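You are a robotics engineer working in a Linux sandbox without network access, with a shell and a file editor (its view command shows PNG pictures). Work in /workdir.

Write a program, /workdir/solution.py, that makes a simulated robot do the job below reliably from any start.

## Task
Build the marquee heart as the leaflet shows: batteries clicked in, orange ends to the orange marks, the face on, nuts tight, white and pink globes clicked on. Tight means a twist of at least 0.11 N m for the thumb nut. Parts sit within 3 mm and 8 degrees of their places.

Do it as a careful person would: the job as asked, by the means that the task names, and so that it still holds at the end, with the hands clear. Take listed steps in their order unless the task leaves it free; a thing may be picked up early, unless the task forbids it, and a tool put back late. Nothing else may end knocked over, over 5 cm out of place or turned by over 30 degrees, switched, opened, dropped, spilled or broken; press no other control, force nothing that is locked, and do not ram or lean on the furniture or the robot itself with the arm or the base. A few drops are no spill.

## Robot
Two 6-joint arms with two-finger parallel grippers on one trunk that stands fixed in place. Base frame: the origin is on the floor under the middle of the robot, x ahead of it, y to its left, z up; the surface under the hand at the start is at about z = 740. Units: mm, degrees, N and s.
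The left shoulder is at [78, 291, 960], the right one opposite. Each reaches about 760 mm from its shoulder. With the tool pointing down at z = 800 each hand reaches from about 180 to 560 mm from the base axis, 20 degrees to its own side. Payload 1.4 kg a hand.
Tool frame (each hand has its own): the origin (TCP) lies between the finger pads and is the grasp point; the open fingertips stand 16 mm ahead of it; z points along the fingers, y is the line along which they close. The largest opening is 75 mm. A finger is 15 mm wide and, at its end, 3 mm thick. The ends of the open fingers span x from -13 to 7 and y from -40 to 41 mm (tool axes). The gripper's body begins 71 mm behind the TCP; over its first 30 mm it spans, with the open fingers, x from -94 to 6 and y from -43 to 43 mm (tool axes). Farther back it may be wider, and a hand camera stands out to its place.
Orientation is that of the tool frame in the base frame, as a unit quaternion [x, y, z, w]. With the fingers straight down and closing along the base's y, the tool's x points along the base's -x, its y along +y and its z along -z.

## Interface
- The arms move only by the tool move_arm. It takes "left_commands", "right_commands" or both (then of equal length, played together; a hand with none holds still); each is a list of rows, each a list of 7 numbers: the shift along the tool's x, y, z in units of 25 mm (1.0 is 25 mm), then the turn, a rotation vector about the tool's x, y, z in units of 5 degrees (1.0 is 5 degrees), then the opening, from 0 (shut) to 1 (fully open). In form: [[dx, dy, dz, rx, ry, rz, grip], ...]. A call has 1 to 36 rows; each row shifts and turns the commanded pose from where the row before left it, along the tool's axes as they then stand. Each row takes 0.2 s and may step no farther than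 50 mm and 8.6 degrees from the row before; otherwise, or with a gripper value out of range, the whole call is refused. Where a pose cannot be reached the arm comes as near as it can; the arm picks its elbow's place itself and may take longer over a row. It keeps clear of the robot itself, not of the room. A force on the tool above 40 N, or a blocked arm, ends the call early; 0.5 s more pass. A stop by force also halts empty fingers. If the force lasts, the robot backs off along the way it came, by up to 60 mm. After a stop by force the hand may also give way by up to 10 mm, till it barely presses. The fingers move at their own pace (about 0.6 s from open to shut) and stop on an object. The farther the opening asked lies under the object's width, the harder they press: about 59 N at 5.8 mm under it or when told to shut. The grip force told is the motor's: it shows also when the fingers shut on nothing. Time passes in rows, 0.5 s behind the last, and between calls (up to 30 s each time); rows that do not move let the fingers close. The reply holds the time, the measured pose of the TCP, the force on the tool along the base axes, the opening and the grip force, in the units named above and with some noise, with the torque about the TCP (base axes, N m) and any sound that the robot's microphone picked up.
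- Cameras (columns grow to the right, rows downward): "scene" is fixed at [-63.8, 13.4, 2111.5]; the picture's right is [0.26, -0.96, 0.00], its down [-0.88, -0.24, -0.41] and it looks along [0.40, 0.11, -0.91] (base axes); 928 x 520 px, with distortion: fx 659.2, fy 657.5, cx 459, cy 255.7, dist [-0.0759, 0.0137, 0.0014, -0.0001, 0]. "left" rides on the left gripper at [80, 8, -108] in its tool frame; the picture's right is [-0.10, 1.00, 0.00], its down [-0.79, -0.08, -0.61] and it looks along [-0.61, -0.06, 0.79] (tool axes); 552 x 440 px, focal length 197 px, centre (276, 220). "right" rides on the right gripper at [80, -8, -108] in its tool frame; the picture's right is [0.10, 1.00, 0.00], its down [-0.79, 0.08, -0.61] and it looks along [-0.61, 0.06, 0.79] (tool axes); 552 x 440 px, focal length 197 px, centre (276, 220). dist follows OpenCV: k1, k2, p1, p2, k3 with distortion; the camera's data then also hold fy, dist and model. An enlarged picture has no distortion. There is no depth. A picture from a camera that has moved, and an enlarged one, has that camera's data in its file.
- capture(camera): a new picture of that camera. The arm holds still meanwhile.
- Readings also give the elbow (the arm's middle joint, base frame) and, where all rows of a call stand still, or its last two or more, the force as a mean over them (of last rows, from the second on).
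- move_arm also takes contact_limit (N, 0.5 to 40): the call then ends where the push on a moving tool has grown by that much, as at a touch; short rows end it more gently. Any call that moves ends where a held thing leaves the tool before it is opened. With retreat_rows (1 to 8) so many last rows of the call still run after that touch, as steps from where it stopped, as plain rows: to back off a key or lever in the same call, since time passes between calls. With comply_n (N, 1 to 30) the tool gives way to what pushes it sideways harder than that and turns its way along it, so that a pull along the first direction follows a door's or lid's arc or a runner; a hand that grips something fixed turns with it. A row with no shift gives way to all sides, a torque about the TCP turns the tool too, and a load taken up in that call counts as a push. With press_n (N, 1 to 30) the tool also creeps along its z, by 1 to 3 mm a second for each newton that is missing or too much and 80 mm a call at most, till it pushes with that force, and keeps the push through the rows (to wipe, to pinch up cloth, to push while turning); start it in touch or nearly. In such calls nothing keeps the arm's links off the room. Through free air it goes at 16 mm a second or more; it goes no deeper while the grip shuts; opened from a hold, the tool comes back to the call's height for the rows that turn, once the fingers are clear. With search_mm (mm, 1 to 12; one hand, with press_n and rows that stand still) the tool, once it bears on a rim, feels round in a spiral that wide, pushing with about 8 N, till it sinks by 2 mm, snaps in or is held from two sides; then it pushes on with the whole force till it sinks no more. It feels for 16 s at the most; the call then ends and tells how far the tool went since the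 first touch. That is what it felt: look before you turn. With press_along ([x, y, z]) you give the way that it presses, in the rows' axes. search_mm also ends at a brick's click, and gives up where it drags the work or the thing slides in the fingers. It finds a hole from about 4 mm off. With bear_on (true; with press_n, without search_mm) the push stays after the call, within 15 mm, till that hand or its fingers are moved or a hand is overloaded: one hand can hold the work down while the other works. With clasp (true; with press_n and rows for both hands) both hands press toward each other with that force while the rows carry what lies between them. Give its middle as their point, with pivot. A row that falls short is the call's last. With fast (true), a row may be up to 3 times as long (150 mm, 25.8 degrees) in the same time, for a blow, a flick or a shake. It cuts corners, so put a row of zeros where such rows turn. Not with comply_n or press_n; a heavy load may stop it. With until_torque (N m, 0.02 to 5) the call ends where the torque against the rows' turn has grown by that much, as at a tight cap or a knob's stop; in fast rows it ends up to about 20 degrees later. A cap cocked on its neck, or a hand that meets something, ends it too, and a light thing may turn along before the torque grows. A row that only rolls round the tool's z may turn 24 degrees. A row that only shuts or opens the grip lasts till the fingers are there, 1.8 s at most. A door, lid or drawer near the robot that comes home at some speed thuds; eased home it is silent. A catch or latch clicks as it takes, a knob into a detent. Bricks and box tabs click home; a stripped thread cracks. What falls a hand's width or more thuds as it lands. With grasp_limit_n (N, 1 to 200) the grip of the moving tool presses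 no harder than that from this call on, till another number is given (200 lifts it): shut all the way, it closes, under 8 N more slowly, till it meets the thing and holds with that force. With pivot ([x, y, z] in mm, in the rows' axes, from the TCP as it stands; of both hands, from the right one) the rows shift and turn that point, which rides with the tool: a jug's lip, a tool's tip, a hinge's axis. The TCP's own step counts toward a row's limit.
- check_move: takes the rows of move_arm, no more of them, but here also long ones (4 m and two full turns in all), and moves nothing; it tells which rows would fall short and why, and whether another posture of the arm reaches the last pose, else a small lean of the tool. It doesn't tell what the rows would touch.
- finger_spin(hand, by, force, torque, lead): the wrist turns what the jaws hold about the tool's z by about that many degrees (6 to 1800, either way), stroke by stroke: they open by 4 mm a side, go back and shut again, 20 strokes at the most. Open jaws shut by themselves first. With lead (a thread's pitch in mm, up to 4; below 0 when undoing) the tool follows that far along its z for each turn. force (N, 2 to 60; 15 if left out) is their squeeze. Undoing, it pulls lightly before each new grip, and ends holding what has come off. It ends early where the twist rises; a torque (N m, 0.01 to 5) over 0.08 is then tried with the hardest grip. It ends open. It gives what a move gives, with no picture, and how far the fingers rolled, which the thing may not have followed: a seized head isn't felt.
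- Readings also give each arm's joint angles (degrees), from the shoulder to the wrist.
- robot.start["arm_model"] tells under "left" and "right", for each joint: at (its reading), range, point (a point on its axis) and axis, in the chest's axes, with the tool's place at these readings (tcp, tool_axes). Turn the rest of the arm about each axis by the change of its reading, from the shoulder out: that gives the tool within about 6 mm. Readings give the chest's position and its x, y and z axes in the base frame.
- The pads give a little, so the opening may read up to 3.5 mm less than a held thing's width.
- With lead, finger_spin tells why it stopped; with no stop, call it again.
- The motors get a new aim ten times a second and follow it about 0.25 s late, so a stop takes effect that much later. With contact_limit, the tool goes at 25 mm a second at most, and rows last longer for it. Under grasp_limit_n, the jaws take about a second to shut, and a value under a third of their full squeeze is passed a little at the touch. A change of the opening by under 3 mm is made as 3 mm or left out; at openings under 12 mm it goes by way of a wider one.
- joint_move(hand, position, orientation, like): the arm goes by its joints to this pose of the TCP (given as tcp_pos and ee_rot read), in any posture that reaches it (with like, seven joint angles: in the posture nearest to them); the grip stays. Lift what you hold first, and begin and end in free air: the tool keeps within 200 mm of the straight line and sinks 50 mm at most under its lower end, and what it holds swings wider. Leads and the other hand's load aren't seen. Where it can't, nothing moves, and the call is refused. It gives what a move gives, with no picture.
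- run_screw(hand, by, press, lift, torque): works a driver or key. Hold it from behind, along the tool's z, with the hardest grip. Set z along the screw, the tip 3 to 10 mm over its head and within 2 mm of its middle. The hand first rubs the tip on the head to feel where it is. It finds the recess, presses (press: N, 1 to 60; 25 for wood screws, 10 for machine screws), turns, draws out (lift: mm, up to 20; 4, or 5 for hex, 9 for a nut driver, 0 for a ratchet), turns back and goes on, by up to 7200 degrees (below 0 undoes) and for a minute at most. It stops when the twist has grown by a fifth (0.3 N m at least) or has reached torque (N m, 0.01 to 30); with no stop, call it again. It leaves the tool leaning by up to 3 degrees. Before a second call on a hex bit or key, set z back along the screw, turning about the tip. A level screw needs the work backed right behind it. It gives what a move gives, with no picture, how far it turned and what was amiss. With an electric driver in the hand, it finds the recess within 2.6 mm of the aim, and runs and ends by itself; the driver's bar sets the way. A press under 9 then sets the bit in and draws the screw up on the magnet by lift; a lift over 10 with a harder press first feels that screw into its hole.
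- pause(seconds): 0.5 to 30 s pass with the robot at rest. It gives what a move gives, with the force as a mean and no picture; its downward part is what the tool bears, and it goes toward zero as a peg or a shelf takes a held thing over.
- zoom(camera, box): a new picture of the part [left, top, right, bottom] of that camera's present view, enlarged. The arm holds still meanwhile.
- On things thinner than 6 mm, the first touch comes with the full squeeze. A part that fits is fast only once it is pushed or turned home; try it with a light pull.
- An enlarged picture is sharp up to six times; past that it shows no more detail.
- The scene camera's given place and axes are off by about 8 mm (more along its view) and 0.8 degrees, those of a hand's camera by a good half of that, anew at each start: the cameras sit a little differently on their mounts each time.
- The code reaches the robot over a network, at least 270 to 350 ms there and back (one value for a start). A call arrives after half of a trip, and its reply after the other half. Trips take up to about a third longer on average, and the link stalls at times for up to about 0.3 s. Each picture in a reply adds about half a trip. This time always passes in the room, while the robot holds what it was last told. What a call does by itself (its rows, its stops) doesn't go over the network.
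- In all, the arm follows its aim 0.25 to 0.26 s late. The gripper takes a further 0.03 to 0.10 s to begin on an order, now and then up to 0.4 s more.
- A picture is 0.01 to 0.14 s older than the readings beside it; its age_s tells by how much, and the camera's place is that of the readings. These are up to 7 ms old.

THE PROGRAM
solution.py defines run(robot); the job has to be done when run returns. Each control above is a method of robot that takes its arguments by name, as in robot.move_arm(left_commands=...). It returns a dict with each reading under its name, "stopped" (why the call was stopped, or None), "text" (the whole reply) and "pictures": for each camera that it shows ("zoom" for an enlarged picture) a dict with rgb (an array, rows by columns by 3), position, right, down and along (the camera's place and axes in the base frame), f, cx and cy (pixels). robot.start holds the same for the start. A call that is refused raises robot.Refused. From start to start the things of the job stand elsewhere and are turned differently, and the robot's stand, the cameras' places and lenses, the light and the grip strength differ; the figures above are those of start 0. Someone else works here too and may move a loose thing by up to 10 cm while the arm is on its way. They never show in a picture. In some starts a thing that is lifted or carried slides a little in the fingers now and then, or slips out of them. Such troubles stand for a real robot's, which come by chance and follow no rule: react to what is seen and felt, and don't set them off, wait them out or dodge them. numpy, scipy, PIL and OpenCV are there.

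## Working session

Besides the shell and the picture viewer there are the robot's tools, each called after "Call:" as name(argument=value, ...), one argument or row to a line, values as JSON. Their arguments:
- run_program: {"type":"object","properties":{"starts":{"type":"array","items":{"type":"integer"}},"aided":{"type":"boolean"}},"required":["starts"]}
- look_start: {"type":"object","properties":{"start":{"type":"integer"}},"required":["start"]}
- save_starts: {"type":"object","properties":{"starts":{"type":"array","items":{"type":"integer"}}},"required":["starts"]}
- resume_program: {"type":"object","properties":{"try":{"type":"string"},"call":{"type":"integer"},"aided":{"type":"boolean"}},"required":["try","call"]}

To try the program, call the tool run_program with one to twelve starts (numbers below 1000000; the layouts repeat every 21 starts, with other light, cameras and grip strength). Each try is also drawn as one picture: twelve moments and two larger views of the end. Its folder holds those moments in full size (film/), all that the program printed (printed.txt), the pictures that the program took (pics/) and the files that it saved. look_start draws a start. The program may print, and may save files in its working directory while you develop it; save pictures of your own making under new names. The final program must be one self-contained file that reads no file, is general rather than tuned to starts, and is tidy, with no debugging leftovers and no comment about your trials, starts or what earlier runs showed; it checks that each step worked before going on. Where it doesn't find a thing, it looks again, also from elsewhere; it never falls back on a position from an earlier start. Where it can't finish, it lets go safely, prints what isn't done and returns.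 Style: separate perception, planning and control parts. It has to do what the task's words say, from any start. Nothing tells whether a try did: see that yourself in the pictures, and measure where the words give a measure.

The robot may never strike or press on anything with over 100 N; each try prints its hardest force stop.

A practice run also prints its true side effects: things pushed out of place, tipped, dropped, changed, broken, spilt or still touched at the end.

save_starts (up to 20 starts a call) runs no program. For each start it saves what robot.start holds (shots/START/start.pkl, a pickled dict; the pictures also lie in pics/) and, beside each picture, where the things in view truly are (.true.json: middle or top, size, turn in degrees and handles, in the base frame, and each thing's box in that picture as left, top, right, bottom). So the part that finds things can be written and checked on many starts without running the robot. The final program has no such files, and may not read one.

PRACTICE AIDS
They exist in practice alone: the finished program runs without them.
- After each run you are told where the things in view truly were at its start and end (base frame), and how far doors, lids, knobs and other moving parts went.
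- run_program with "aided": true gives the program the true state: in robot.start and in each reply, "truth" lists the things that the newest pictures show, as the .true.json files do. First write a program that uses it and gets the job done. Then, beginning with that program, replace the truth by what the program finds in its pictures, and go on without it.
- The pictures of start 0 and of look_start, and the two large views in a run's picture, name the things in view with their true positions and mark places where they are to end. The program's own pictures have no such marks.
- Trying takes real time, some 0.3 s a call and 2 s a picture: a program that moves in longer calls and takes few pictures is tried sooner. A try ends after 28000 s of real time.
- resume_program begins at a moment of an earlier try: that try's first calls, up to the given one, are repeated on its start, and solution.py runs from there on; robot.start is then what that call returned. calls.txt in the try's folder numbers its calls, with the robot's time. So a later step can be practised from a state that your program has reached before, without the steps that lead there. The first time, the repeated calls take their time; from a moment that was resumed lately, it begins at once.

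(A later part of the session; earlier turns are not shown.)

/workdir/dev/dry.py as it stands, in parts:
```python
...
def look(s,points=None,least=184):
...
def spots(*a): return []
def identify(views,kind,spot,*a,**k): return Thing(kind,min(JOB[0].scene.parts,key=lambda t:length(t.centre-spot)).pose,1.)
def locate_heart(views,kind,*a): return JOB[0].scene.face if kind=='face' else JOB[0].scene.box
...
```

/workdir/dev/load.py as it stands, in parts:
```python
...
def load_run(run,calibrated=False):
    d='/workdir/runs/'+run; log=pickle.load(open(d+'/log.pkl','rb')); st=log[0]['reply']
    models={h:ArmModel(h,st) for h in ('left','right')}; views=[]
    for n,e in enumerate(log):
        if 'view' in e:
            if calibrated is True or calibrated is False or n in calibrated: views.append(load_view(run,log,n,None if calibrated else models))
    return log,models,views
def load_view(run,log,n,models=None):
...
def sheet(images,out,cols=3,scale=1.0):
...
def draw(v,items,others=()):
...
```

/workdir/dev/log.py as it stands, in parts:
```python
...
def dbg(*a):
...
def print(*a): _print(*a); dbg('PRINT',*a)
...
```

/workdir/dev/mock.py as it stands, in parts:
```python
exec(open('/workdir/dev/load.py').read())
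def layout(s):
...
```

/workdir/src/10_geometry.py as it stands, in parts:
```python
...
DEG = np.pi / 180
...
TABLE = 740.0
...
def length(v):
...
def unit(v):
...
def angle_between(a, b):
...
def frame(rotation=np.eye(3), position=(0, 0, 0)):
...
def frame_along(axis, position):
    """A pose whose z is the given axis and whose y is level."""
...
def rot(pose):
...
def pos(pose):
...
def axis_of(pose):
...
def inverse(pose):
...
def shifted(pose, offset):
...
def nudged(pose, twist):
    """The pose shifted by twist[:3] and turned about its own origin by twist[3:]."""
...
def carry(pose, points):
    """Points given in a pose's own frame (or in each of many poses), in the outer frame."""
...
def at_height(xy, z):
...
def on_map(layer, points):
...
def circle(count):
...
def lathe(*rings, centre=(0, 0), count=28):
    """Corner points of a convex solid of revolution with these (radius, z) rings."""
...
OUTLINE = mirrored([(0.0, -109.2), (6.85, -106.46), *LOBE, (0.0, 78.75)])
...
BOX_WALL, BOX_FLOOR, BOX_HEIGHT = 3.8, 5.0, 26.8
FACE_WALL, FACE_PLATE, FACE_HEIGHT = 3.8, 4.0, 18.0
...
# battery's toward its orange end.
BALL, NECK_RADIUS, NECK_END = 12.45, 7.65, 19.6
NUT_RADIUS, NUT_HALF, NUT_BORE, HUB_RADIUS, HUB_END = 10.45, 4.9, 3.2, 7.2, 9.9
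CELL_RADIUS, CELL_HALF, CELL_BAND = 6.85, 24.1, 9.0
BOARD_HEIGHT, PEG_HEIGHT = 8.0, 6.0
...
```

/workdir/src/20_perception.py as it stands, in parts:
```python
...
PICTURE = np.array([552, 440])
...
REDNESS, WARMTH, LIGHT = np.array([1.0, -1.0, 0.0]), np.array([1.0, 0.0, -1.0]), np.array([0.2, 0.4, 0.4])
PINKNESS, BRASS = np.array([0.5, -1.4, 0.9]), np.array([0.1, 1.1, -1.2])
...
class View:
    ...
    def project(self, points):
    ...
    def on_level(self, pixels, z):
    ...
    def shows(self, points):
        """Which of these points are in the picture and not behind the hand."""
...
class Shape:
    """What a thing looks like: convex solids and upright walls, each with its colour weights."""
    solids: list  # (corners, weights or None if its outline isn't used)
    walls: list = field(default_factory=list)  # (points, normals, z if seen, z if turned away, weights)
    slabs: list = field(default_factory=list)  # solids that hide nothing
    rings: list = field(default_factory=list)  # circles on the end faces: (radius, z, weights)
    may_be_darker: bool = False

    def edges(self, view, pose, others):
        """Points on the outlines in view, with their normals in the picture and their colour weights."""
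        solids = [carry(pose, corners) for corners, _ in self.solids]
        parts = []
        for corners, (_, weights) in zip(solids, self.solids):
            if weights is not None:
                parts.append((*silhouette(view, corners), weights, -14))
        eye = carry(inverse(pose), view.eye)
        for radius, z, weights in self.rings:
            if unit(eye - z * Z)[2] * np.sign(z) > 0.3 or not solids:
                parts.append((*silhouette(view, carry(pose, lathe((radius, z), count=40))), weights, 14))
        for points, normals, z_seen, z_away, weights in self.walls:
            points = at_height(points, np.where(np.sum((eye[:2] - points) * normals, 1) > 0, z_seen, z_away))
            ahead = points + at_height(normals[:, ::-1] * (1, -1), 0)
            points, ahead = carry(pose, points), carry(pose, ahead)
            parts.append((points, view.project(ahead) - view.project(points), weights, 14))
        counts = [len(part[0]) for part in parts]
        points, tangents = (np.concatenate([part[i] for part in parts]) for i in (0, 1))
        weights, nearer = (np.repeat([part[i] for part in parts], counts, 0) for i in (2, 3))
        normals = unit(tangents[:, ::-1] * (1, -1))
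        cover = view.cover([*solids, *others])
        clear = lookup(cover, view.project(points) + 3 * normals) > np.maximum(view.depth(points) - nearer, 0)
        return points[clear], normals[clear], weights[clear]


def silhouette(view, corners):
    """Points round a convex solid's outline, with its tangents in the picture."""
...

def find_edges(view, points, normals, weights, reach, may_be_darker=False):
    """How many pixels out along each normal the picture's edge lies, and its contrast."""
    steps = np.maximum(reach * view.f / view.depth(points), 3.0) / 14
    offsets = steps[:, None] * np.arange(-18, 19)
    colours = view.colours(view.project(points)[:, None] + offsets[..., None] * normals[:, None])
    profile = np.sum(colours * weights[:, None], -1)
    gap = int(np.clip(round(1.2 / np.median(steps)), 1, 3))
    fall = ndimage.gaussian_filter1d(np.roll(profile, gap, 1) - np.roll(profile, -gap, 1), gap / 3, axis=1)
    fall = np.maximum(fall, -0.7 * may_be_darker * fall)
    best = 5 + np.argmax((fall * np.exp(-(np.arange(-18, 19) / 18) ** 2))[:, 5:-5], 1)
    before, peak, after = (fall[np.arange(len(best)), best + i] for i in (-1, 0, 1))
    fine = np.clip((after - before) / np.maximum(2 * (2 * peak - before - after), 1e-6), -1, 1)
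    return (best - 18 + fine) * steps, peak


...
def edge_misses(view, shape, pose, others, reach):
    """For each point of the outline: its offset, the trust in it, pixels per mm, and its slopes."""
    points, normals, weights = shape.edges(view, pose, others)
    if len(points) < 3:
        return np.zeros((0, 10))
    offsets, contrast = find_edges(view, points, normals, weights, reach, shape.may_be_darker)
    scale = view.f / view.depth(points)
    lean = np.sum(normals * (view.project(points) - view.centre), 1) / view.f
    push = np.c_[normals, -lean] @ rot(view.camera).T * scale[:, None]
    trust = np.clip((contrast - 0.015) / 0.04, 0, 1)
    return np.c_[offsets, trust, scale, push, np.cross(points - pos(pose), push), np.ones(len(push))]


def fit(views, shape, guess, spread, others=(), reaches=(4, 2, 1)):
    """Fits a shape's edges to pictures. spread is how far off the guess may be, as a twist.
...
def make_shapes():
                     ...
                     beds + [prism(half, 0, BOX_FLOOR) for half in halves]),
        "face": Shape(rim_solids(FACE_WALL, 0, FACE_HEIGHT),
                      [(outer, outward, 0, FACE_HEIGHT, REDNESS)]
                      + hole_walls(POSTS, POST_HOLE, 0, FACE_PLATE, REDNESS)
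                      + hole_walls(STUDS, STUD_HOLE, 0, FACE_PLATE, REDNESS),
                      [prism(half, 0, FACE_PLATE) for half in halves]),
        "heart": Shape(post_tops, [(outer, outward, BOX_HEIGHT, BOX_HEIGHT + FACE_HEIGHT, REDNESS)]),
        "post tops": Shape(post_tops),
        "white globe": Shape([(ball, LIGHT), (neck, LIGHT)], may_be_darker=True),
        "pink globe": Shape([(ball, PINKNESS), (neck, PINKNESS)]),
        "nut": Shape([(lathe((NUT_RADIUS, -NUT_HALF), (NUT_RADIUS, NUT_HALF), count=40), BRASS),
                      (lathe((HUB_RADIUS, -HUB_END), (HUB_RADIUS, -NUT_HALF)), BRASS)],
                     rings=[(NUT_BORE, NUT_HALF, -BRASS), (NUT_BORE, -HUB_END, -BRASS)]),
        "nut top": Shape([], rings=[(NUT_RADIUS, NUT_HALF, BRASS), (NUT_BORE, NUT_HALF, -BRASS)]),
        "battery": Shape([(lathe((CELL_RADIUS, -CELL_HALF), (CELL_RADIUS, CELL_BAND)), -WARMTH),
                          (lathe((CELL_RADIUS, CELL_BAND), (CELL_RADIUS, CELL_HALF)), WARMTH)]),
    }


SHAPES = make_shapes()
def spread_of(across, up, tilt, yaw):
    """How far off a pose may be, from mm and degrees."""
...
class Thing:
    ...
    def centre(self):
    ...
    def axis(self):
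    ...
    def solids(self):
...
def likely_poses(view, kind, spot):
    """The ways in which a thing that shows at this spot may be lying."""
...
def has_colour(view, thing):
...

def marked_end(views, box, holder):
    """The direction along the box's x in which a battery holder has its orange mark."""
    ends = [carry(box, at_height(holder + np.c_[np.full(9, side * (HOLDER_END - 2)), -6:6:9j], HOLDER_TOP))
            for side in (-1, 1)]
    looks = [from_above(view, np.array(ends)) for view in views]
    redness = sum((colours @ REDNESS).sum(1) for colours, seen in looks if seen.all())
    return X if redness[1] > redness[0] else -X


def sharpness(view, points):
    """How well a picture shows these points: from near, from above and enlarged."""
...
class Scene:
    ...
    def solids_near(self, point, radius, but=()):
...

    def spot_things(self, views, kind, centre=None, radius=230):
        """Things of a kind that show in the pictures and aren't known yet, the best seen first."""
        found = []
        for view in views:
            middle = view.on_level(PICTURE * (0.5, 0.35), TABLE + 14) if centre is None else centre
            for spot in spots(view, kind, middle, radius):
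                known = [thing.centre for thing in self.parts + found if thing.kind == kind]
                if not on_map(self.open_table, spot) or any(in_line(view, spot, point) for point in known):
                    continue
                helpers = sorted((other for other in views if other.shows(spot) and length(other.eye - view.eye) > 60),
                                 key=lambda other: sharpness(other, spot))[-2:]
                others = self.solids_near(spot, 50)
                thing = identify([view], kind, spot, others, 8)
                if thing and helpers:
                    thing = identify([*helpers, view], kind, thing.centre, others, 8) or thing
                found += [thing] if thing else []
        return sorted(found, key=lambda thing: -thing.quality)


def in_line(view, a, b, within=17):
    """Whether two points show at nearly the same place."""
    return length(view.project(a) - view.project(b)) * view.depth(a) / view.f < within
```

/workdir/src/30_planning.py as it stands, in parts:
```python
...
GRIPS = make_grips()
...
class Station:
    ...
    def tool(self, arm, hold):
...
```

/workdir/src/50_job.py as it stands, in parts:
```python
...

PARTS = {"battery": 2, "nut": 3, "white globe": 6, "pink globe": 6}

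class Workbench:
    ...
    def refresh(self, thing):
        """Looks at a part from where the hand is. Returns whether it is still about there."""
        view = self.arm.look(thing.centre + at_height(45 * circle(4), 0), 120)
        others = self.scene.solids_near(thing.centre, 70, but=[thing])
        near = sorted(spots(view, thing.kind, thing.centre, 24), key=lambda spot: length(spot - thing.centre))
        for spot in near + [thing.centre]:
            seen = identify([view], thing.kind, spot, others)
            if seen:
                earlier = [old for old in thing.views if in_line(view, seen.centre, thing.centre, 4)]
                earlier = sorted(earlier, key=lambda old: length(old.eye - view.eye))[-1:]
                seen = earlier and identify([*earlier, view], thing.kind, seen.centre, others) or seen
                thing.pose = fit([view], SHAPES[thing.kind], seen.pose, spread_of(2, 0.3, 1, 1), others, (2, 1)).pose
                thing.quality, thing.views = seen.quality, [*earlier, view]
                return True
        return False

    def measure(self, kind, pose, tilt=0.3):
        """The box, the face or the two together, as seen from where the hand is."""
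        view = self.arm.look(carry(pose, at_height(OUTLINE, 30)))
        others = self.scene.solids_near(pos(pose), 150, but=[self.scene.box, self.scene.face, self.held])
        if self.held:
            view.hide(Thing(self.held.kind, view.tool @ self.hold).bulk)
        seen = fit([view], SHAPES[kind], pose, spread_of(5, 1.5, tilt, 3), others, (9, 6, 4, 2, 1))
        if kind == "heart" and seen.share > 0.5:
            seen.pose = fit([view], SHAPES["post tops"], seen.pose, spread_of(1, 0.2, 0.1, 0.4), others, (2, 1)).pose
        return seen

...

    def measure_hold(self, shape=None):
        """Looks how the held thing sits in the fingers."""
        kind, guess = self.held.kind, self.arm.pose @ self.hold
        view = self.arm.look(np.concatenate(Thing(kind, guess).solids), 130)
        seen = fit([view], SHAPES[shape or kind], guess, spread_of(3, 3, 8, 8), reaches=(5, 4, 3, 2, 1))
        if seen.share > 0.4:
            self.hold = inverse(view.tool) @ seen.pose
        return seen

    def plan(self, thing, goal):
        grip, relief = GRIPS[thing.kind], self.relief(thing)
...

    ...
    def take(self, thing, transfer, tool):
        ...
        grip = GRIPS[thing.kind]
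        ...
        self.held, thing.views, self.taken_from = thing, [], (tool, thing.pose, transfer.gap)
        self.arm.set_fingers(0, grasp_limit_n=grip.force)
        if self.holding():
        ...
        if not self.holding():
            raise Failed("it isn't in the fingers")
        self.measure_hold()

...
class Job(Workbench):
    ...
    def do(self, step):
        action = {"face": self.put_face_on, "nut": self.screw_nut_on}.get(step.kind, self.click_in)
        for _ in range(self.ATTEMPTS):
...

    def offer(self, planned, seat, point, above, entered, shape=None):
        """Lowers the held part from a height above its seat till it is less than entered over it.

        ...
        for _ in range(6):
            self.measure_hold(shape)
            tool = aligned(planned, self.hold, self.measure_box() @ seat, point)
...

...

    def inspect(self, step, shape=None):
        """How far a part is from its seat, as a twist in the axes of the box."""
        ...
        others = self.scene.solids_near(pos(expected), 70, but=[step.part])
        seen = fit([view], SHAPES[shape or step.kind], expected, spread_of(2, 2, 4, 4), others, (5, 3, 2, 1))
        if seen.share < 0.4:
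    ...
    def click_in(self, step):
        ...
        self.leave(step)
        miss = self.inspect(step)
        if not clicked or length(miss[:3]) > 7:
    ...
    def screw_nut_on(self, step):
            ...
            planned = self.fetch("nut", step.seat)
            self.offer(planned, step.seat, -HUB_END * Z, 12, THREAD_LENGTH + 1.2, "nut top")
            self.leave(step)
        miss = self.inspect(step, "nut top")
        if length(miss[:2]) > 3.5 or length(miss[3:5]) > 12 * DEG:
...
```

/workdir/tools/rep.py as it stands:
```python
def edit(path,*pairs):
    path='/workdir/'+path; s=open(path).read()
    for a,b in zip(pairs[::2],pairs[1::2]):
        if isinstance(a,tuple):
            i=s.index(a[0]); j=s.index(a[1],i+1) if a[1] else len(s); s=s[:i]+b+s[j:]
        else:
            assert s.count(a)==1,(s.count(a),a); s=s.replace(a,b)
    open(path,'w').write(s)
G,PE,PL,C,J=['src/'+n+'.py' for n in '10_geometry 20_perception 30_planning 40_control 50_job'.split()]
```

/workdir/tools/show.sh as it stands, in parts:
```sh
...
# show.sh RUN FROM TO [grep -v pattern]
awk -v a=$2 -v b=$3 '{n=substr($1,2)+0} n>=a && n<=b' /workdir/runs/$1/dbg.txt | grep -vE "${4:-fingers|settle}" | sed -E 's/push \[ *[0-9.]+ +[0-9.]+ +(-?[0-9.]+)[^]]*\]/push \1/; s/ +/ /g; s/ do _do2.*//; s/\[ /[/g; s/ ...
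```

View /tmp/m.png

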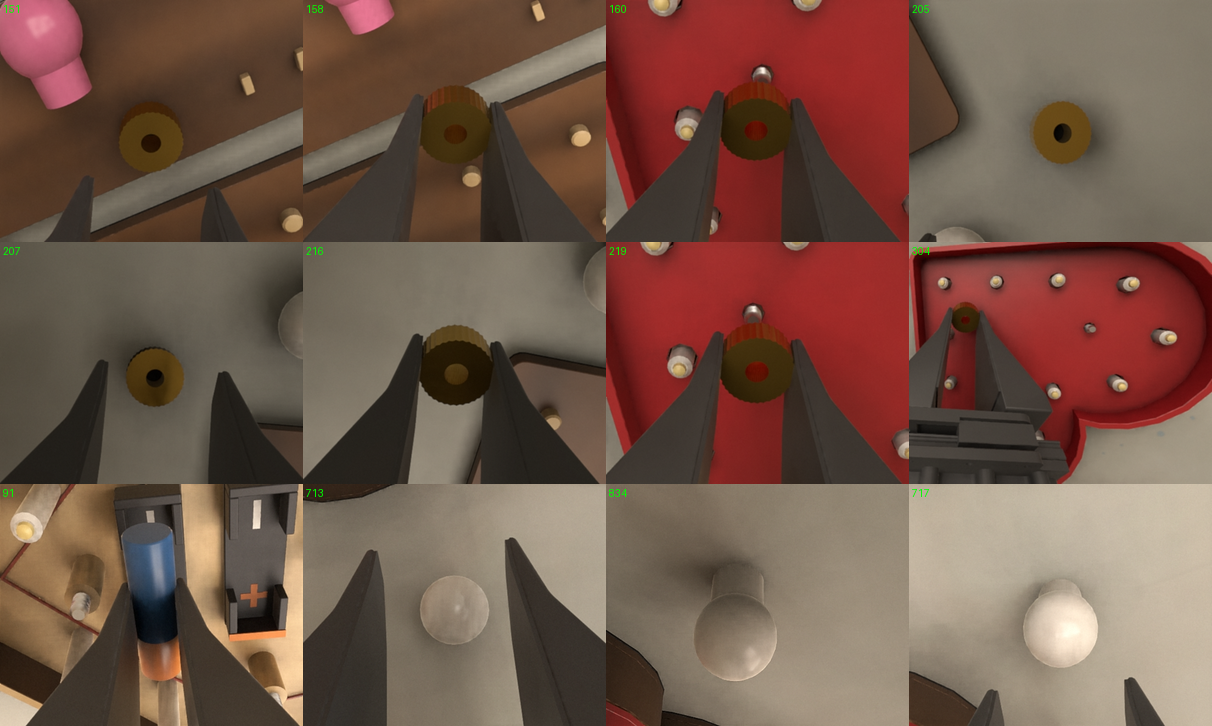

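```bash
cd /workdir; python3 - <<'E'
import sys; sys.path.insert(0,'tools')
from rep import *
edit(G,'= 12.45, 7.65, 19.6','= 12.58, 7.72, 19.6','= 10.45, 4.9, 3.2, 7.2, 9.9','= 10.48, 4.9, 3.2, 7.2, 9.9','= 6.85, 24.1, 9.0','= 6.93, 24.4, 9.0')
edit(PE,'''    rings: list = field(default_factory=list)  # circles on the end faces: (radius, z, weights)
    may_be_darker: bool = False
''','''    rings: list = field(default_factory=list)  # circles on the end faces: (radius, z, weights)
    bands: list = field(default_factory=list)  # circles round its side: (radius, z, weights of what lies above)
    any_contrast: bool = False  # whether other changes of colour count as edges, too
''',
'''            if unit(eye - z * Z)[2] * np.sign(z) > 0.3 or not solids:
                parts.append((*silhouette(view, carry(pose, lathe((radius, z), count=40))), weights, 14))
''','''            if unit(eye - z * Z)[2] * np.sign(z) > 0.3:
                parts.append((*silhouette(view, carry(pose, lathe((radius, z), count=40))), weights, 14))
        for radius, z, weights in self.bands:
            points = carry(pose, lathe((radius, z), count=60)[circle(60) @ unit(eye[:2]) > 0.5])
            downhill = view.project(points) - view.project(points + axis_of(pose))
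            parts.append((points, downhill[:, ::-1] * (-1, 1), weights, 24))
''',
'reach, may_be_darker=False','reach, any_contrast',
('    profile = np.sum(colours * weights[:, None], -1)\n','    best = 5'),'''    gap = int(np.clip(round(1.2 / np.median(steps)), 1, 3))
    change = ndimage.gaussian_filter1d(np.roll(colours, gap, 1) - np.roll(colours, -gap, 1), gap / 3, axis=1)
    fall = np.sum(change * weights[:, None], -1)
    if any_contrast:
        fall = np.maximum(fall, 0.4 * length(change))
''','reach, shape.may_be_darker','reach, shape.any_contrast','(neck, LIGHT)], may_be_darker=True','(neck, LIGHT)], any_contrast=True',
('                     rings=[(NUT_BORE','        "battery"'),'''                     rings=[(NUT_RADIUS, NUT_HALF, BRASS), (NUT_BORE, NUT_HALF, -BRASS),
                            (HUB_RADIUS, -HUB_END, BRASS), (NUT_BORE, -HUB_END, -BRASS)], any_contrast=True),
''','''CELL_HALF)), WARMTH)]),''','''CELL_HALF)), REDNESS)],
                         bands=[(CELL_RADIUS, CELL_BAND, WARMTH)], any_contrast=True),''',
('def identify','def marked_end'),'''def fit_held(view, kind, hold, slack):
    """How a thing sits in the fingers: within slack (mm) of a given hold, unless it has clearly slid."""
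    shape = SHAPES[kind]
    stayed = fit([view], shape, view.tool @ hold, slack * spread_of(1, 1, 1.5, 1.5), reaches=(slack + 1, 1.5, 1))
    if stayed.share > 0.85:
        return stayed
    slides = [np.r_[0.82 * shift, -hold[1, 3], 0.57 * shift, 0, tilt * DEG, 0]
              for shift, tilt in product(np.arange(-7.5, 8, 2.5), (-36, -18, 0, 18, 36))]
    slid = max((fit([view], shape, view.tool @ nudged(hold, slide), spread_of(1.5, 1.5, 6, 6), reaches=(2, 1.5, 1))
                for slide in slides), key=lambda sighting: sighting.merit)
    return slid if slid.share > max(stayed.share + 0.14, 0.6) else stayed


''',
('    def spot_things','def in_line'),'''    def support(self, point):
        """The z of what a thing at this point lies on."""
        for heart, height in ((self.face, FACE_PLATE), (self.box, BOX_FLOOR)):
            if cv2.pointPolygonTest(np.float32(OUTLINE), carry(inverse(heart.pose), point)[:2].tolist(), False) > 0:
                return heart.centre[2] + height
        return TABLE + on_map(self.level, point)

    def lift_of(self, thing):
        return min(solid[:, 2].min() for solid in thing.solids) - self.support(thing.centre)

    def likelihood(self, thing, expected):
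        """Up to 1, by how well a thing could rest in its pose, and whether that is the expected one."""
        toppling = "globe" in thing.kind and 8 * DEG < angle_between(thing.axis, Z) < 48 * DEG
        surprising = expected and angle_between(thing.axis, expected.axis) > 15 * DEG
        return np.interp(abs(self.lift_of(thing)), (3, 7), (1, 0.75)) * (1 - 0.7 * toppling) * (0.9 if surprising else 1)

    def identify(self, views, kind, spot, expected=None):
        """The thing of that kind at a spot, if the pictures bear it out."""
        shape, others = SHAPES[kind], self.solids_near(spot, 70, but=[expected])
        if "globe" in kind:
            ball = Shape(shape.solids[:1], any_contrast=shape.any_contrast)
            ball = fit(views, ball, frame(position=spot), spread_of(5, 6, 1, 1), others, (5, 3, 2))
            if ball.share < 0.35:
                return None
            spot = pos(ball.pose)

        def refined(guesses, reaches):
            tilts = [15 if "globe" in kind and guess[2, 2] < 0.99 else 0.7 for guess in guesses]
            tries = [fit(views, shape, guess, spread_of(4, 5, tilt, 20), others, reaches)
                     for guess, tilt in zip(guesses, tilts)]
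            return sorted(tries, key=lambda seen: seen.merit * self.likelihood(Thing(kind, seen.pose), expected))

        guesses = [seen.pose for seen in refined(likely_poses(views[-1], kind, spot), (4, 2))[-4:]]
        best = refined(guesses + ([frame(rot(expected.pose), spot)] if expected else []), (2, 1))[-1]
        thing = Thing(kind, best.pose, best.share)
        if best.share < 0.5 or best.count < 15 or not has_colour(views[-1], thing):
            return None
        sight = views[-1].eye - thing.centre
        thing.pose = shifted(thing.pose, sight / sight[2] * max(-1.5 - self.lift_of(thing), 0))
        return thing

    def recheck(self, view, thing):
        """Revises a part's pose by a close picture. Returns whether it is still about where it was."""
        near = sorted(spots(view, thing.kind, thing.centre, 24), key=lambda spot: length(spot - thing.centre))
        for spot in near + [thing.centre]:
            seen = self.identify([view], thing.kind, spot, thing)
            if seen and not self.is_known(view, thing.kind, seen.centre, but=thing):
                earlier = [old for old in thing.views if in_line(old, seen.centre, thing.centre, 5)]
                earlier = sorted(earlier, key=lambda old: length(old.eye - view.eye))[-1:]
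                seen = earlier and self.identify([*earlier, view], thing.kind, seen.centre, thing) or seen
                thing.pose = fit([view], SHAPES[thing.kind], seen.pose, spread_of(2, 0.3, 0.3, 1), reaches=(2, 1)).pose
                thing.quality, thing.views = seen.quality, [*earlier, view]
                return True
        return False

    def is_known(self, view, kind, point, also=(), but=None):
        return any(in_line(view, point, thing.centre) for thing in (*self.parts, *also)
                   if thing.kind == kind and thing is not but)

    def spot_things(self, views, kind, centre=None, radius=230):
        """Things of a kind that show in the pictures and aren't known yet, the best seen first.

        They are sought at about the height of centre; without one, on the table."""
        found = []
        for view in views:
            middle = view.on_level(PICTURE * (0.5, 0.35), TABLE + 14) if centre is None else centre
            for spot in spots(view, kind, middle, radius):
                rests = on_map(self.open_table, spot) and 0 < spot[2] - self.support(spot) < 25
                if not rests or self.is_known(view, kind, spot, found):
                    continue
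                helpers = sorted((other for other in views if other.shows(spot) and length(other.eye - view.eye) > 60),
                                 key=lambda other: sharpness(other, spot))[-2:]
                thing = self.identify([view], kind, spot)
                if thing and helpers:
                    thing = self.identify([*helpers, view], kind, thing.centre) or thing
                found += [thing] if thing and not self.is_known(view, kind, thing.centre, found) else []
        return sorted(found, key=lambda thing: -thing.quality)


''')
edit(J,('        view = self.arm.look(thing.centre + at_height(45','    def measure('),'''        return self.scene.recheck(self.arm.look(thing.centre + at_height(45 * circle(4), 0), 120), thing)

''',('    def measure_hold','    def plan('),'''    def measure_hold(self, slack=0.7):
        """Looks how the held thing sits in the fingers."""
        view = self.arm.look(np.concatenate(Thing(self.held.kind, self.arm.pose @ self.hold).solids), 130)
        seen = fit_held(view, self.held.kind, self.hold, slack)
        self.hold = inverse(view.tool) @ seen.pose
        return seen

''','''in the fingers")
        self.measure_hold()''','''in the fingers")
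        self.measure_hold(1.7)''','self.measure_hold(shape)','self.measure_hold()','entered, shape=None','entered',' + 1.2, "nut top")',' + 1.2)',
'def inspect(self, step, shape=None)','def inspect(self, step)','shape or step.kind','step.kind','miss = self.inspect(step, "nut top")','miss = self.inspect(step)','self.inspect(step, "nut top")','self.inspect(step)')
E
cat > dev/t_look.py <<'E'
# replays the refresh / hold looks of logged runs: t_look.py r|h KIND RUN...
exec(open('/workdir/dev/load.py').read()); import re,io,zlib
def thaw(f):
    class U(pickle.Unpickler):
        def persistent_load(s,k): return None if k=='@robot' else [] if k=='@list' else globals()[k]
    return U(io.BytesIO(zlib.decompress(open(f,'rb').read()))).load()
def vecs(l): return [np.array(x.replace(',',' ').split(),float) for x in re.findall(r'\[([-\d., e]+)\]',l)]
if __name__=='__main__':
  mode,want=sys.argv[1:3]; ims=[]
  for run in sys.argv[3:]:
    d='/workdir/runs/'+run; log=pickle.load(open(d+'/log.pkl','rb')); t=None; hold=None
    for l in open(d+'/dbg.txt'):
        if l[0]!='[': continue
        n=int(l[1:l.index(']')])
        if '=====' in l: S=thaw(d+'/state_%s.bin'%l.split('call ')[1].split()[0]).scene; kind=[k for k in GRIPS if k in l][0]; allp=S.parts
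        if ' refresh ' in l: hold=None; last=frame_along(vecs(l)[2],vecs(l)[1])
        if mode=='r' and ' refresh ' in l and want in kind:
            v=load_view(run,log,n); c=vecs(l)[1]
            if t is None or length(t.centre-c)>12: t=Thing(kind,frame_along(-Z if kind!='battery' else X,c))
            S.parts=[p for p in allp if length(p.centre-c)>18]+[t]; t0=time.time(); ok=S.recheck(v,t)
            print(n,kind[0],ok,t.centre.round(1),f'tilt {angle_between(t.axis,Z)/DEG:.0f} (was {angle_between(vecs(l)[2],Z)/DEG:.0f}) az {np.arctan2(*t.axis[1::-1])/DEG:.0f} q{t.quality:.2f} v{len(t.views)} {time.time()-t0:.1f}s',l[l.find('tilt'):].split('yaw')[0].strip())
        if mode=='h' and ' hold ' in l and want in kind:
            v=load_view(run,log,n); first=hold is None
            if first:
                k=max(i for i in range(n) if 'grasp_limit_n' in log[i]['args']); P=frame(position=pos(last)) if last[2,2]>.85 else last
                hold=inverse(log[k-1]['move']['pose'])@P; cnt=0
            cnt+=1
            if cnt>3: continue
            s=fit_held(v,kind,hold,1.7 if first else .7); h=inverse(v.tool)@s.pose
            print(n,kind[0],'F' if first else ' ',pos(h).round(1),axis_of(h),'d',(pos(h)-pos(hold)).round(1),f'{angle_between(axis_of(h),axis_of(hold))/DEG:.0f} q{s.share:.2f} tilt {angle_between(axis_of(s.pose),Z)/DEG:.0f}',l[l.find('tilt'):].split('yaw')[0].strip()); hold=h; ims.append(draw(v,[(kind,s.pose)]))
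  if ims: sheet(ims[:16],'/tmp/m.png',4,.6)
E
export OMP_NUM_THREADS=1; python3 dev/t_look.py h nut 018_start8 018_start2 | head -24;  python3 dev/t_look.py h batt 018_start2 018_start8; python3 dev/t_look.py h globe 018_start2
```

```text
158 n F [-1.2  0.2 10.9] [ 0.04  0.01 -1.  ] d [-1.2  0.5  0. ] 0 q0.91 tilt 0 
160 n   [-1.2  0.3 11. ] [ 0.03  0.01 -1.  ] d [-0.  0.  0.] 0 q0.99 tilt 5 
166 n   [-1.3  0.3 11. ] [ 0.04  0.01 -1.  ] d [-0.  0.  0.] 0 q0.97 tilt 24 
216 n F [0.  0.3 8.7] [ 0.08  0.01 -1.  ] d [-0.4  0.9 -0. ] 1 q1.00 tilt 1 
219 n   [0.1 0.3 8.6] [ 0.08  0.01 -1.  ] d [ 0.  -0.  -0.1] 0 q1.00 tilt 3 
225 n   [0.1 0.3 8.5] [ 0.09  0.01 -1.  ] d [ 0.  -0.  -0.1] 0 q1.00 tilt 23 
271 n F [-0.   0.3 12.2] [ 0.12 -0.   -0.99] d [0.3 0.6 1.5] 1 q0.90 tilt 0 
273 n   [-0.1  0.3 12.2] [ 0.12 -0.01 -0.99] d [-0.  0.  0.] 0 q0.99 tilt 0 
279 n   [-0.1  0.3 12.4] [ 0.12 -0.01 -0.99] d [-0.1  0.   0.1] 0 q1.00 tilt 21 
325 n F [-3.6  0.3 12.1] [ 0.12  0.   -0.99] d [-1.5 -1.5 -0. ] 1 q1.00 tilt 0 
328 n   [-3.5  0.3 12. ] [ 0.12  0.   -0.99] d [ 0.1 -0.  -0.1] 0 q0.99 tilt 0 
334 n   [-3.   0.4 11.9] [ 0.48 -0.08 -0.87] d [ 0.5  0.1 -0.1] 22 q1.00 tilt 3 
482 n F [ 0.5  0.2 16.6] [-0.01  0.01 -1.  ] d [-1.8 -0.3  3.2] 1 q0.92 tilt 1 
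484 n   [ 0.3  0.2 16.9] [-0.01  0.01 -1.  ] d [-0.2  0.   0.3] 0 q1.00 tilt 1 
490 n   [ 0.1  0.2 17.1] [ 0.01  0.01 -1.  ] d [-0.2  0.   0.2] 1 q0.99 tilt 23 
520 n F [-0.8  0.2  8.2] [-0.02 -0.   -1.  ] d [-0.5  1.3  0.2] 1 q0.92 tilt 1 
522 n   [-0.8  0.2  8.2] [-0.02 -0.   -1.  ] d [-0.  0. -0.] 0 q0.98 tilt 1 
209 n F [-0.7 -0.2 12.7] [ 0.11 -0.   -0.99] d [-1.4  0.   1.5] 1 q1.00 tilt 1 
211 n   [-0.6 -0.2 12.7] [ 0.12 -0.   -0.99] d [ 0. -0. -0.] 0 q0.99 tilt 1 
354 n F [-0.5 -0.2  9.4] [ 0.25 -0.01 -0.97] d [-1.  -0.8 -0.3] 0 q1.00 tilt 1 
356 n   [-0.4 -0.3  9.3] [ 0.25 -0.01 -0.97] d [ 0.  -0.  -0.1] 0 q1.00 tilt 0 
492 n F [2.3 0.9 9.5] [-0.4   0.03 -0.91] d [ 1.6  1.5 -1.1] 2 q1.00 tilt 2 
494 n   [2.5 0.9 9.2] [-0.4   0.03 -0.92] d [ 0.2 -0.  -0.3] 0 q1.00 tilt 2 
89 b F [-2.9 -0.2 11.7] [-1.   -0.    0.05] d [-0.4 -0.4 -1.2] 3 q1.00 tilt 91 tilt 10
91 b   [-2.4 -0.2 12.7] [-1.    0.    0.05] d [0.5 0.1 1. ] 0 q1.00 tilt 93 tilt 11
97 b   [-2.7 -0.2 12.3] [-0.98 -0.    0.18] d [-0.3 -0.  -0.4] 7 q1.00 tilt 89 tilt 11
144 b F [-4.4 -0.2 14.4] [-1.    0.    0.05] d [-1.4 -0.2  2.1] 1 q0.99 tilt 91 tilt 11
146 b   [-4.5 -0.2 14.6] [-1.    0.    0.05] d [-0.1 -0.   0.1] 0 q1.00 tilt 93 tilt 11
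165 b F [-4.4 -0.2 14.7] [-1.   -0.    0.04] d [-1.5 -0.3  3.2] 1 q1.00 tilt 91 tilt 36
167 b   [-4.5 -0.2 15. ] [-1.    0.01  0.04] d [-0.1  0.   0.3] 0 q0.99 tilt 92 tilt 31
90 b F [-3.7  0.3 13.8] [-0.96 -0.    0.29] d [-0.9  0.7  0.6] 0 q1.00 tilt 91 tilt 10
92 b   [-3.7  0.3 13.9] [-0.96 -0.    0.29] d [-0. -0.  0.] 0 q1.00 tilt 92 tilt 5
111 b F [-1.7  0.3 15.3] [-0.96  0.    0.27] d [ 0.3  0.5 -0. ] 0 q1.00 tilt 91 tilt 10
113 b   [-1.6  0.3 15.2] [-0.96  0.    0.27] d [ 0.1 -0.  -0.1] 0 q1.00 tilt 91 tilt 2
705 w F [-4.9 -0.3  9.7] [ 0.7   0.   -0.72] d [-2.5 -1.   3.4] 1 q0.97 tilt 75 tilt 75
708 w   [-4.4 -0.2  9.5] [ 0.7   0.   -0.71] d [ 0.4  0.  -0.2] 0 q0.96 tilt 1 tilt 0
729 w F [-1.3 -0.2  8.8] [-0.94 -0.02 -0.34] d [0.2 0.2 1.5] 2 q0.93 tilt 78 tilt 75
731 w   [-0.5 -0.1  8. ] [-0.97 -0.01 -0.26] d [ 0.8  0.  -0.9] 5 q0.93 tilt 97 tilt 91
747 w F [-3.7 -0.1  9.5] [-0.79  0.   -0.61] d [-2.1 -0.9  1. ] 3 q0.79 tilt 88 tilt 90
750 w   [-3.  -0.4  8.2] [-0.97 -0.   -0.24] d [ 0.7 -0.2 -1.3] 24 q0.85 tilt 24 tilt 2
771 w F [-1.  -0.2  8.1] [ 0.96 -0.    0.29] d [-0.3  0.1  0.5] 0 q0.88 tilt 91 tilt 91
773 w   [-1.  -0.2  8.1] [ 0.96 -0.    0.29] d [ 0.  0. -0.] 0 q1.00 tilt 92 tilt 91
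785 w F [-3.1 -0.2  9. ] [ 0.67 -0.01 -0.74] d [-0.9 -0.3  1. ] 0 q1.00 tilt 92 tilt 90
787 w   [-3.2 -0.2  9.1] [ 0.67 -0.01 -0.74] d [-0.1 -0.   0.1] 0 q0.96 tilt 3 tilt 4
801 w F [-1.8 -0.2  8. ] [ 0.14  0.01 -0.99] d [-1.5 -0.3 -0.5] 1 q0.80 tilt 1 tilt 0
804 w   [-1.7 -0.1  7.6] [ 0.13 -0.   -0.99] d [ 0.1  0.1 -0.3] 1 q0.91 tilt 0 tilt 0
827 w F [ 0.5  1.1 10.4] [-0.63  0.   -0.78] d [ 0.1 -0.1  1.2] 1 q0.89 tilt 57 tilt 55
829 w   [0.6 1.1 9.9] [-0.63  0.01 -0.77] d [ 0.1 -0.  -0.5] 0 q0.97 tilt 2 tilt 0
848 w F [-1.9 -0.2  9.5] [-0.09 -0.01 -1.  ] d [-1.2  2.6  1. ] 0 q0.86 tilt 1 tilt 1
851 w   [-1.9 -0.1  9.5] [-0.09 -0.01 -1.  ] d [ 0.   0.1 -0. ] 0 q0.99 tilt 13 tilt 12
878 w F [-1.4  1.   8.7] [0.99 0.01 0.14] d [-0.2  1.8 -0.8] 0 q0.87 tilt 92 tilt 91
880 w   [-1.8  1.1  9.1] [0.99 0.02 0.14] d [-0.5  0.1  0.4] 1 q0.94 tilt 90 tilt 90
895 w F [-0.   1.   7.8] [-0.73 -0.   -0.68] d [0.4 1.6 0.5] 1 q0.97 tilt 76 tilt 74
897 w   [0.2 1.  7.4] [-0.73 -0.   -0.68] d [ 0.2 -0.  -0.4] 0 q0.97 tilt 2 tilt 0
912 w F [-2.7 -0.4  9.2] [-0.23 -0.04 -0.97] d [-1.2  0.1  0.7] 1 q0.84 tilt 1 tilt 0
914 w   [-2.6 -0.2  9.2] [-0.23 -0.04 -0.97] d [ 0.1  0.1 -0. ] 0 q0.96 tilt 13 tilt 12
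934 p F [-1.5  1.4  8.6] [-0.84  0.02 -0.55] d [-0.2  0.6  0.6] 2 q0.80 tilt 96 tilt 90
936 p   [-1.3  1.3  8.1] [-0.83  0.02 -0.55] d [ 0.2 -0.1 -0.5] 0 q0.75 tilt 4 tilt 1
951 p F [-1.7 -0.2  9.1] [-0.1  -0.03 -0.99] d [-0.5  0.   1. ] 1 q0.99 tilt 1 tilt 0
953 p   [-1.6 -0.3  9.1] [-0.1  -0.04 -0.99] d [ 0.1 -0.1 -0. ] 0 q0.91 tilt 3 tilt 3
976 p F [-0.5  1.2  9.6] [-0.91  0.27 -0.32] d [ 2.4  3.2 -2.2] 1 q0.84 tilt 94 tilt 90
978 p   [-0.4  1.3  9.5] [-0.91  0.26 -0.33] d [ 0.1  0.  -0.1] 0 q0.77 tilt 92 tilt 89
992 p F [0.1 1.1 8.4] [-0.8   0.01 -0.6 ] d [ 0.3 -0.2  0.3] 4 q0.74 tilt 91 tilt 91
994 p   [0.8 1.1 9.1] [-0.96  0.02 -0.28] d [0.7 0.  0.7] 20 q0.78 tilt 21 tilt 1
1008 p F [-1.9 -0.3 10.7] [ 0.2  -0.   -0.98] d [-0.7 -0.6  1.1] 1 q0.89 tilt 1 tilt 0
1011 p   [-1.8 -0.4 10.7] [ 0.21 -0.   -0.98] d [ 0.1 -0.  -0. ] 0 q0.61 tilt 3 tilt 2
1017 p   [-1.9 -0.3 11. ] [ 0.21 -0.01 -0.98] d [-0.1  0.1  0.3] 0 q0.56 tilt 6 tilt 6
```

```bash
cd /workdir; export OMP_NUM_THREADS=1; python3 dev/t_look.py r globe 018_start2 | awk '{$4="";$5="";print}'; python3 dev/t_look.py r nut 018_start8 018_start2| awk '{$4="";$5="";print}'
```

```text
694 w True   753.6] tilt 125 (was 127) az 38 q0.98 v1 0.2s tilt 75
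696 w True   753.8] tilt 75 (was 76) az 46 q0.71 v2 0.5s tilt 75
698 w True   754.2] tilt 75 (was 76) az 45 q0.93 v2 0.4s tilt 75
713 w True   759.7] tilt 0 (was 26) az 171 q1.00 v1 0.1s tilt 0
715 w True   758.8] tilt 0 (was 18) az 137 q0.64 v2 0.3s tilt 0
717 w True   759.4] tilt 1 (was 29) az -93 q0.94 v2 0.4s tilt 0
719 w True   759.1] tilt 1 (was 22) az -92 q0.70 v2 0.5s tilt 0
721 w True   753. ] tilt 76 (was 75) az 27 q0.99 v1 0.2s tilt 75
723 w True   753.5] tilt 76 (was 77) az 27 q0.95 v2 0.5s tilt 75
736 w True   752.5] tilt 129 (was 40) az 120 q0.83 v1 0.2s tilt 91
738 w True   751. ] tilt 87 (was 89) az 119 q0.87 v2 0.5s tilt 91
740 w True   751.5] tilt 85 (was 86) az 121 q0.72 v2 0.5s tilt 91
755 w True   759.6] tilt 53 (was 14) az 149 q0.96 v1 0.2s tilt 0
757 w True   760.3] tilt 0 (was 0) az -46 q0.85 v2 0.5s tilt 0
759 w True   760. ] tilt 1 (was 32) az 162 q0.80 v2 0.5s tilt 0
761 w True   760.6] tilt 0 (was 1) az 17 q0.78 v2 0.5s tilt 0
763 w True   752.8] tilt 92 (was 89) az -179 q0.93 v1 0.2s tilt 91
765 w True   752.6] tilt 91 (was 91) az -180 q0.92 v2 0.4s tilt 91
778 w True   753.2] tilt 93 (was 95) az 91 q0.96 v1 0.1s tilt 91
780 w True   753. ] tilt 91 (was 92) az 91 q0.94 v2 0.5s tilt 91
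792 w True   760.2] tilt 0 (was 27) az 54 q0.91 v1 0.2s tilt 0
794 w True   761. ] tilt 0 (was 1) az -88 q0.88 v2 0.5s tilt 0
796 w True   760.2] tilt 1 (was 1) az -110 q0.77 v2 0.5s tilt 0
818 w True   -124.5 758.1] tilt 56 (was 55) az 90 q1.00 v1 0.2s tilt 55
820 w True   -124.2 758.8] tilt 56 (was 56) az 90 q0.95 v2 0.5s tilt 55
834 w True   760.3] tilt 1 (was 72) az 55 q0.83 v1 0.2s tilt 0
837 w True   760.8] tilt 1 (was 24) az 111 q0.82 v2 0.6s tilt 0
839 w True   760.8] tilt 0 (was 13) az 93 q0.87 v2 0.5s tilt 0
841 w True   761. ] tilt 0 (was 9) az -41 q0.86 v2 0.4s tilt 0
865 w True   -133. 759.9] tilt 94 (was 131) az 168 q0.90 v1 0.2s tilt 91
868 w True   -132.8 761.4] tilt 91 (was 133) az 167 q0.59 v2 0.5s tilt 91
871 w True   -132.4 761.4] tilt 92 (was 91) az 168 q0.65 v2 0.5s tilt 91
873 w True   -133.4 760.9] tilt 91 (was 92) az 167 q0.66 v2 0.5s tilt 91
885 w True   -330.4 754.2] tilt 74 (was 34) az -87 q0.94 v1 0.2s tilt 73
887 w True   -330.1 753.3] tilt 75 (was 74) az -87 q0.92 v2 0.5s tilt 73
889 w True   -330.6 753.8] tilt 76 (was 76) az -88 q0.78 v2 0.5s tilt 73
902 w True   760. ] tilt 55 (was 13) az -136 q0.91 v1 0.2s tilt 0
905 w True   760.6] tilt 0 (was 16) az -112 q0.83 v2 0.4s tilt 0
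927 p True   761. ] tilt 132 (was 91) az -45 q0.98 v1 0.1s tilt 91
929 p True   761.4] tilt 95 (was 94) az -71 q0.89 v2 0.4s tilt 91
941 p True   760.2] tilt 1 (was 3) az 44 q0.97 v1 0.2s tilt 0
944 p True   760.1] tilt 1 (was 1) az 30 q0.97 v2 0.5s tilt 0
966 p True   751. ] tilt 92 (was 91) az -70 q0.99 v1 0.1s tilt 91
969 p True   751. ] tilt 94 (was 95) az -70 q0.88 v2 0.4s tilt 91
983 p True   -336.3 752.3] tilt 84 (was 89) az -90 q0.94 v1 0.2s tilt 91
985 p True   -336.3 752.2] tilt 85 (was 87) az -89 q0.91 v2 0.4s tilt 91
999 p True   760.1] tilt 1 (was 2) az 45 q0.97 v1 0.2s tilt 0
1002 p True   760.1] tilt 1 (was 4) az 89 q0.97 v2 0.5s tilt 0
148 n True   -218.9 757.7] tilt 0 (was 5) az 145 q0.96 v1 0.1s
151 n True   -217.4 759. ] tilt 0 (was 1) az 144 q0.64 v2 0.3s
203 n True   -219.6 758.6] tilt 0 (was 0) az 42 q0.68 v2 0.3s
205 n True   -374.5 748.5] tilt 0 (was 171) az 129 q0.89 v1 0.1s
207 n True   -373.9 750.6] tilt 1 (was 2) az -67 q0.95 v2 0.3s
209 n True   -374. 750.7] tilt 1 (was 1) az -109 q0.96 v2 0.3s
263 n True   -373.3 754.6] tilt 1 (was 1) az 171 q0.80 v2 0.3s
265 n True   -219.3 758.8] tilt 0 (was 1) az -129 q0.95 v1 0.1s
316 n True   -219. 758.9] tilt 0 (was 1) az -104 q0.54 v2 0.3s
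318 n True   -371.6 748.8] tilt 0 (was 1) az 42 q0.98 v1 0.1s
475 n True   -218. 758.9] tilt 0 (was 3) az -157 q0.97 v1 0.1s
511 n True   -220.1 760. ] tilt 0 (was 0) az -152 q0.62 v2 0.3s
513 n True   -219.8 760.5] tilt 0 (was 1) az -105 q0.89 v2 0.3s
201 n True   751.2] tilt 0 (was 0) az -37 q0.96 v1 0.1s
203 n True   750.9] tilt 1 (was 1) az -75 q0.74 v2 0.2s
345 n True   750.1] tilt 0 (was 1) az 86 q0.98 v1 0.1s
347 n True   750.1] tilt 0 (was 1) az -6 q0.96 v2 0.2s
481 n True   -232.2 750.1] tilt 0 (was 177) az -66 q1.00 v1 0.1s
483 n True   -232.4 751.6] tilt 2 (was 3) az -162 q0.70 v2 0.3s
485 n True   -232.9 751.8] tilt 1 (was 1) az -109 q0.96 v2 0.3s
```

```bash
cd /workdir; cat > /tmp/n.py <<'E'
exec(open('/workdir/dev/load.py').read())
r='018_start2'; log=pickle.load(open(f'/workdir/runs/{r}/log.pkl','rb')); ims=[]
for n,k,c,a in ((750,'white',(-3.7,-.1,9.5),(-.79,0,-.61)),(994,'pink',(.1,1.1,8.4),(-.8,0,-.6)),(936,'pink',(-1.3,1.3,8.1),(-.83,.02,-.55)),(1011,'pink',(-1.8,-.4,10.7),(.21,0,-.98)),(978,'pink',(-.4,1.3,9.5),(-.91,.26,-.33)),(897,'white',(.2,1,7.4),(-.73,0,-.68))):
    v=load_view(r,log,n); k+=' globe'; s=fit([v],SHAPES[k],v.tool@frame_along(a,c),spread_of(1,1,1,1),reaches=(1,1)); u=v.project(pos(s.pose)).astype(int)
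    ims.append(cv2.resize(draw(v,[(k,s.pose)])[u[1]-150:u[1]+100,u[0]-110:u[0]+110],None,fx=2,fy=2))
sheet(ims,'/tmp/m.png',3,.9)
E
python3 /tmp/n.py
```

```text
(no output)
```

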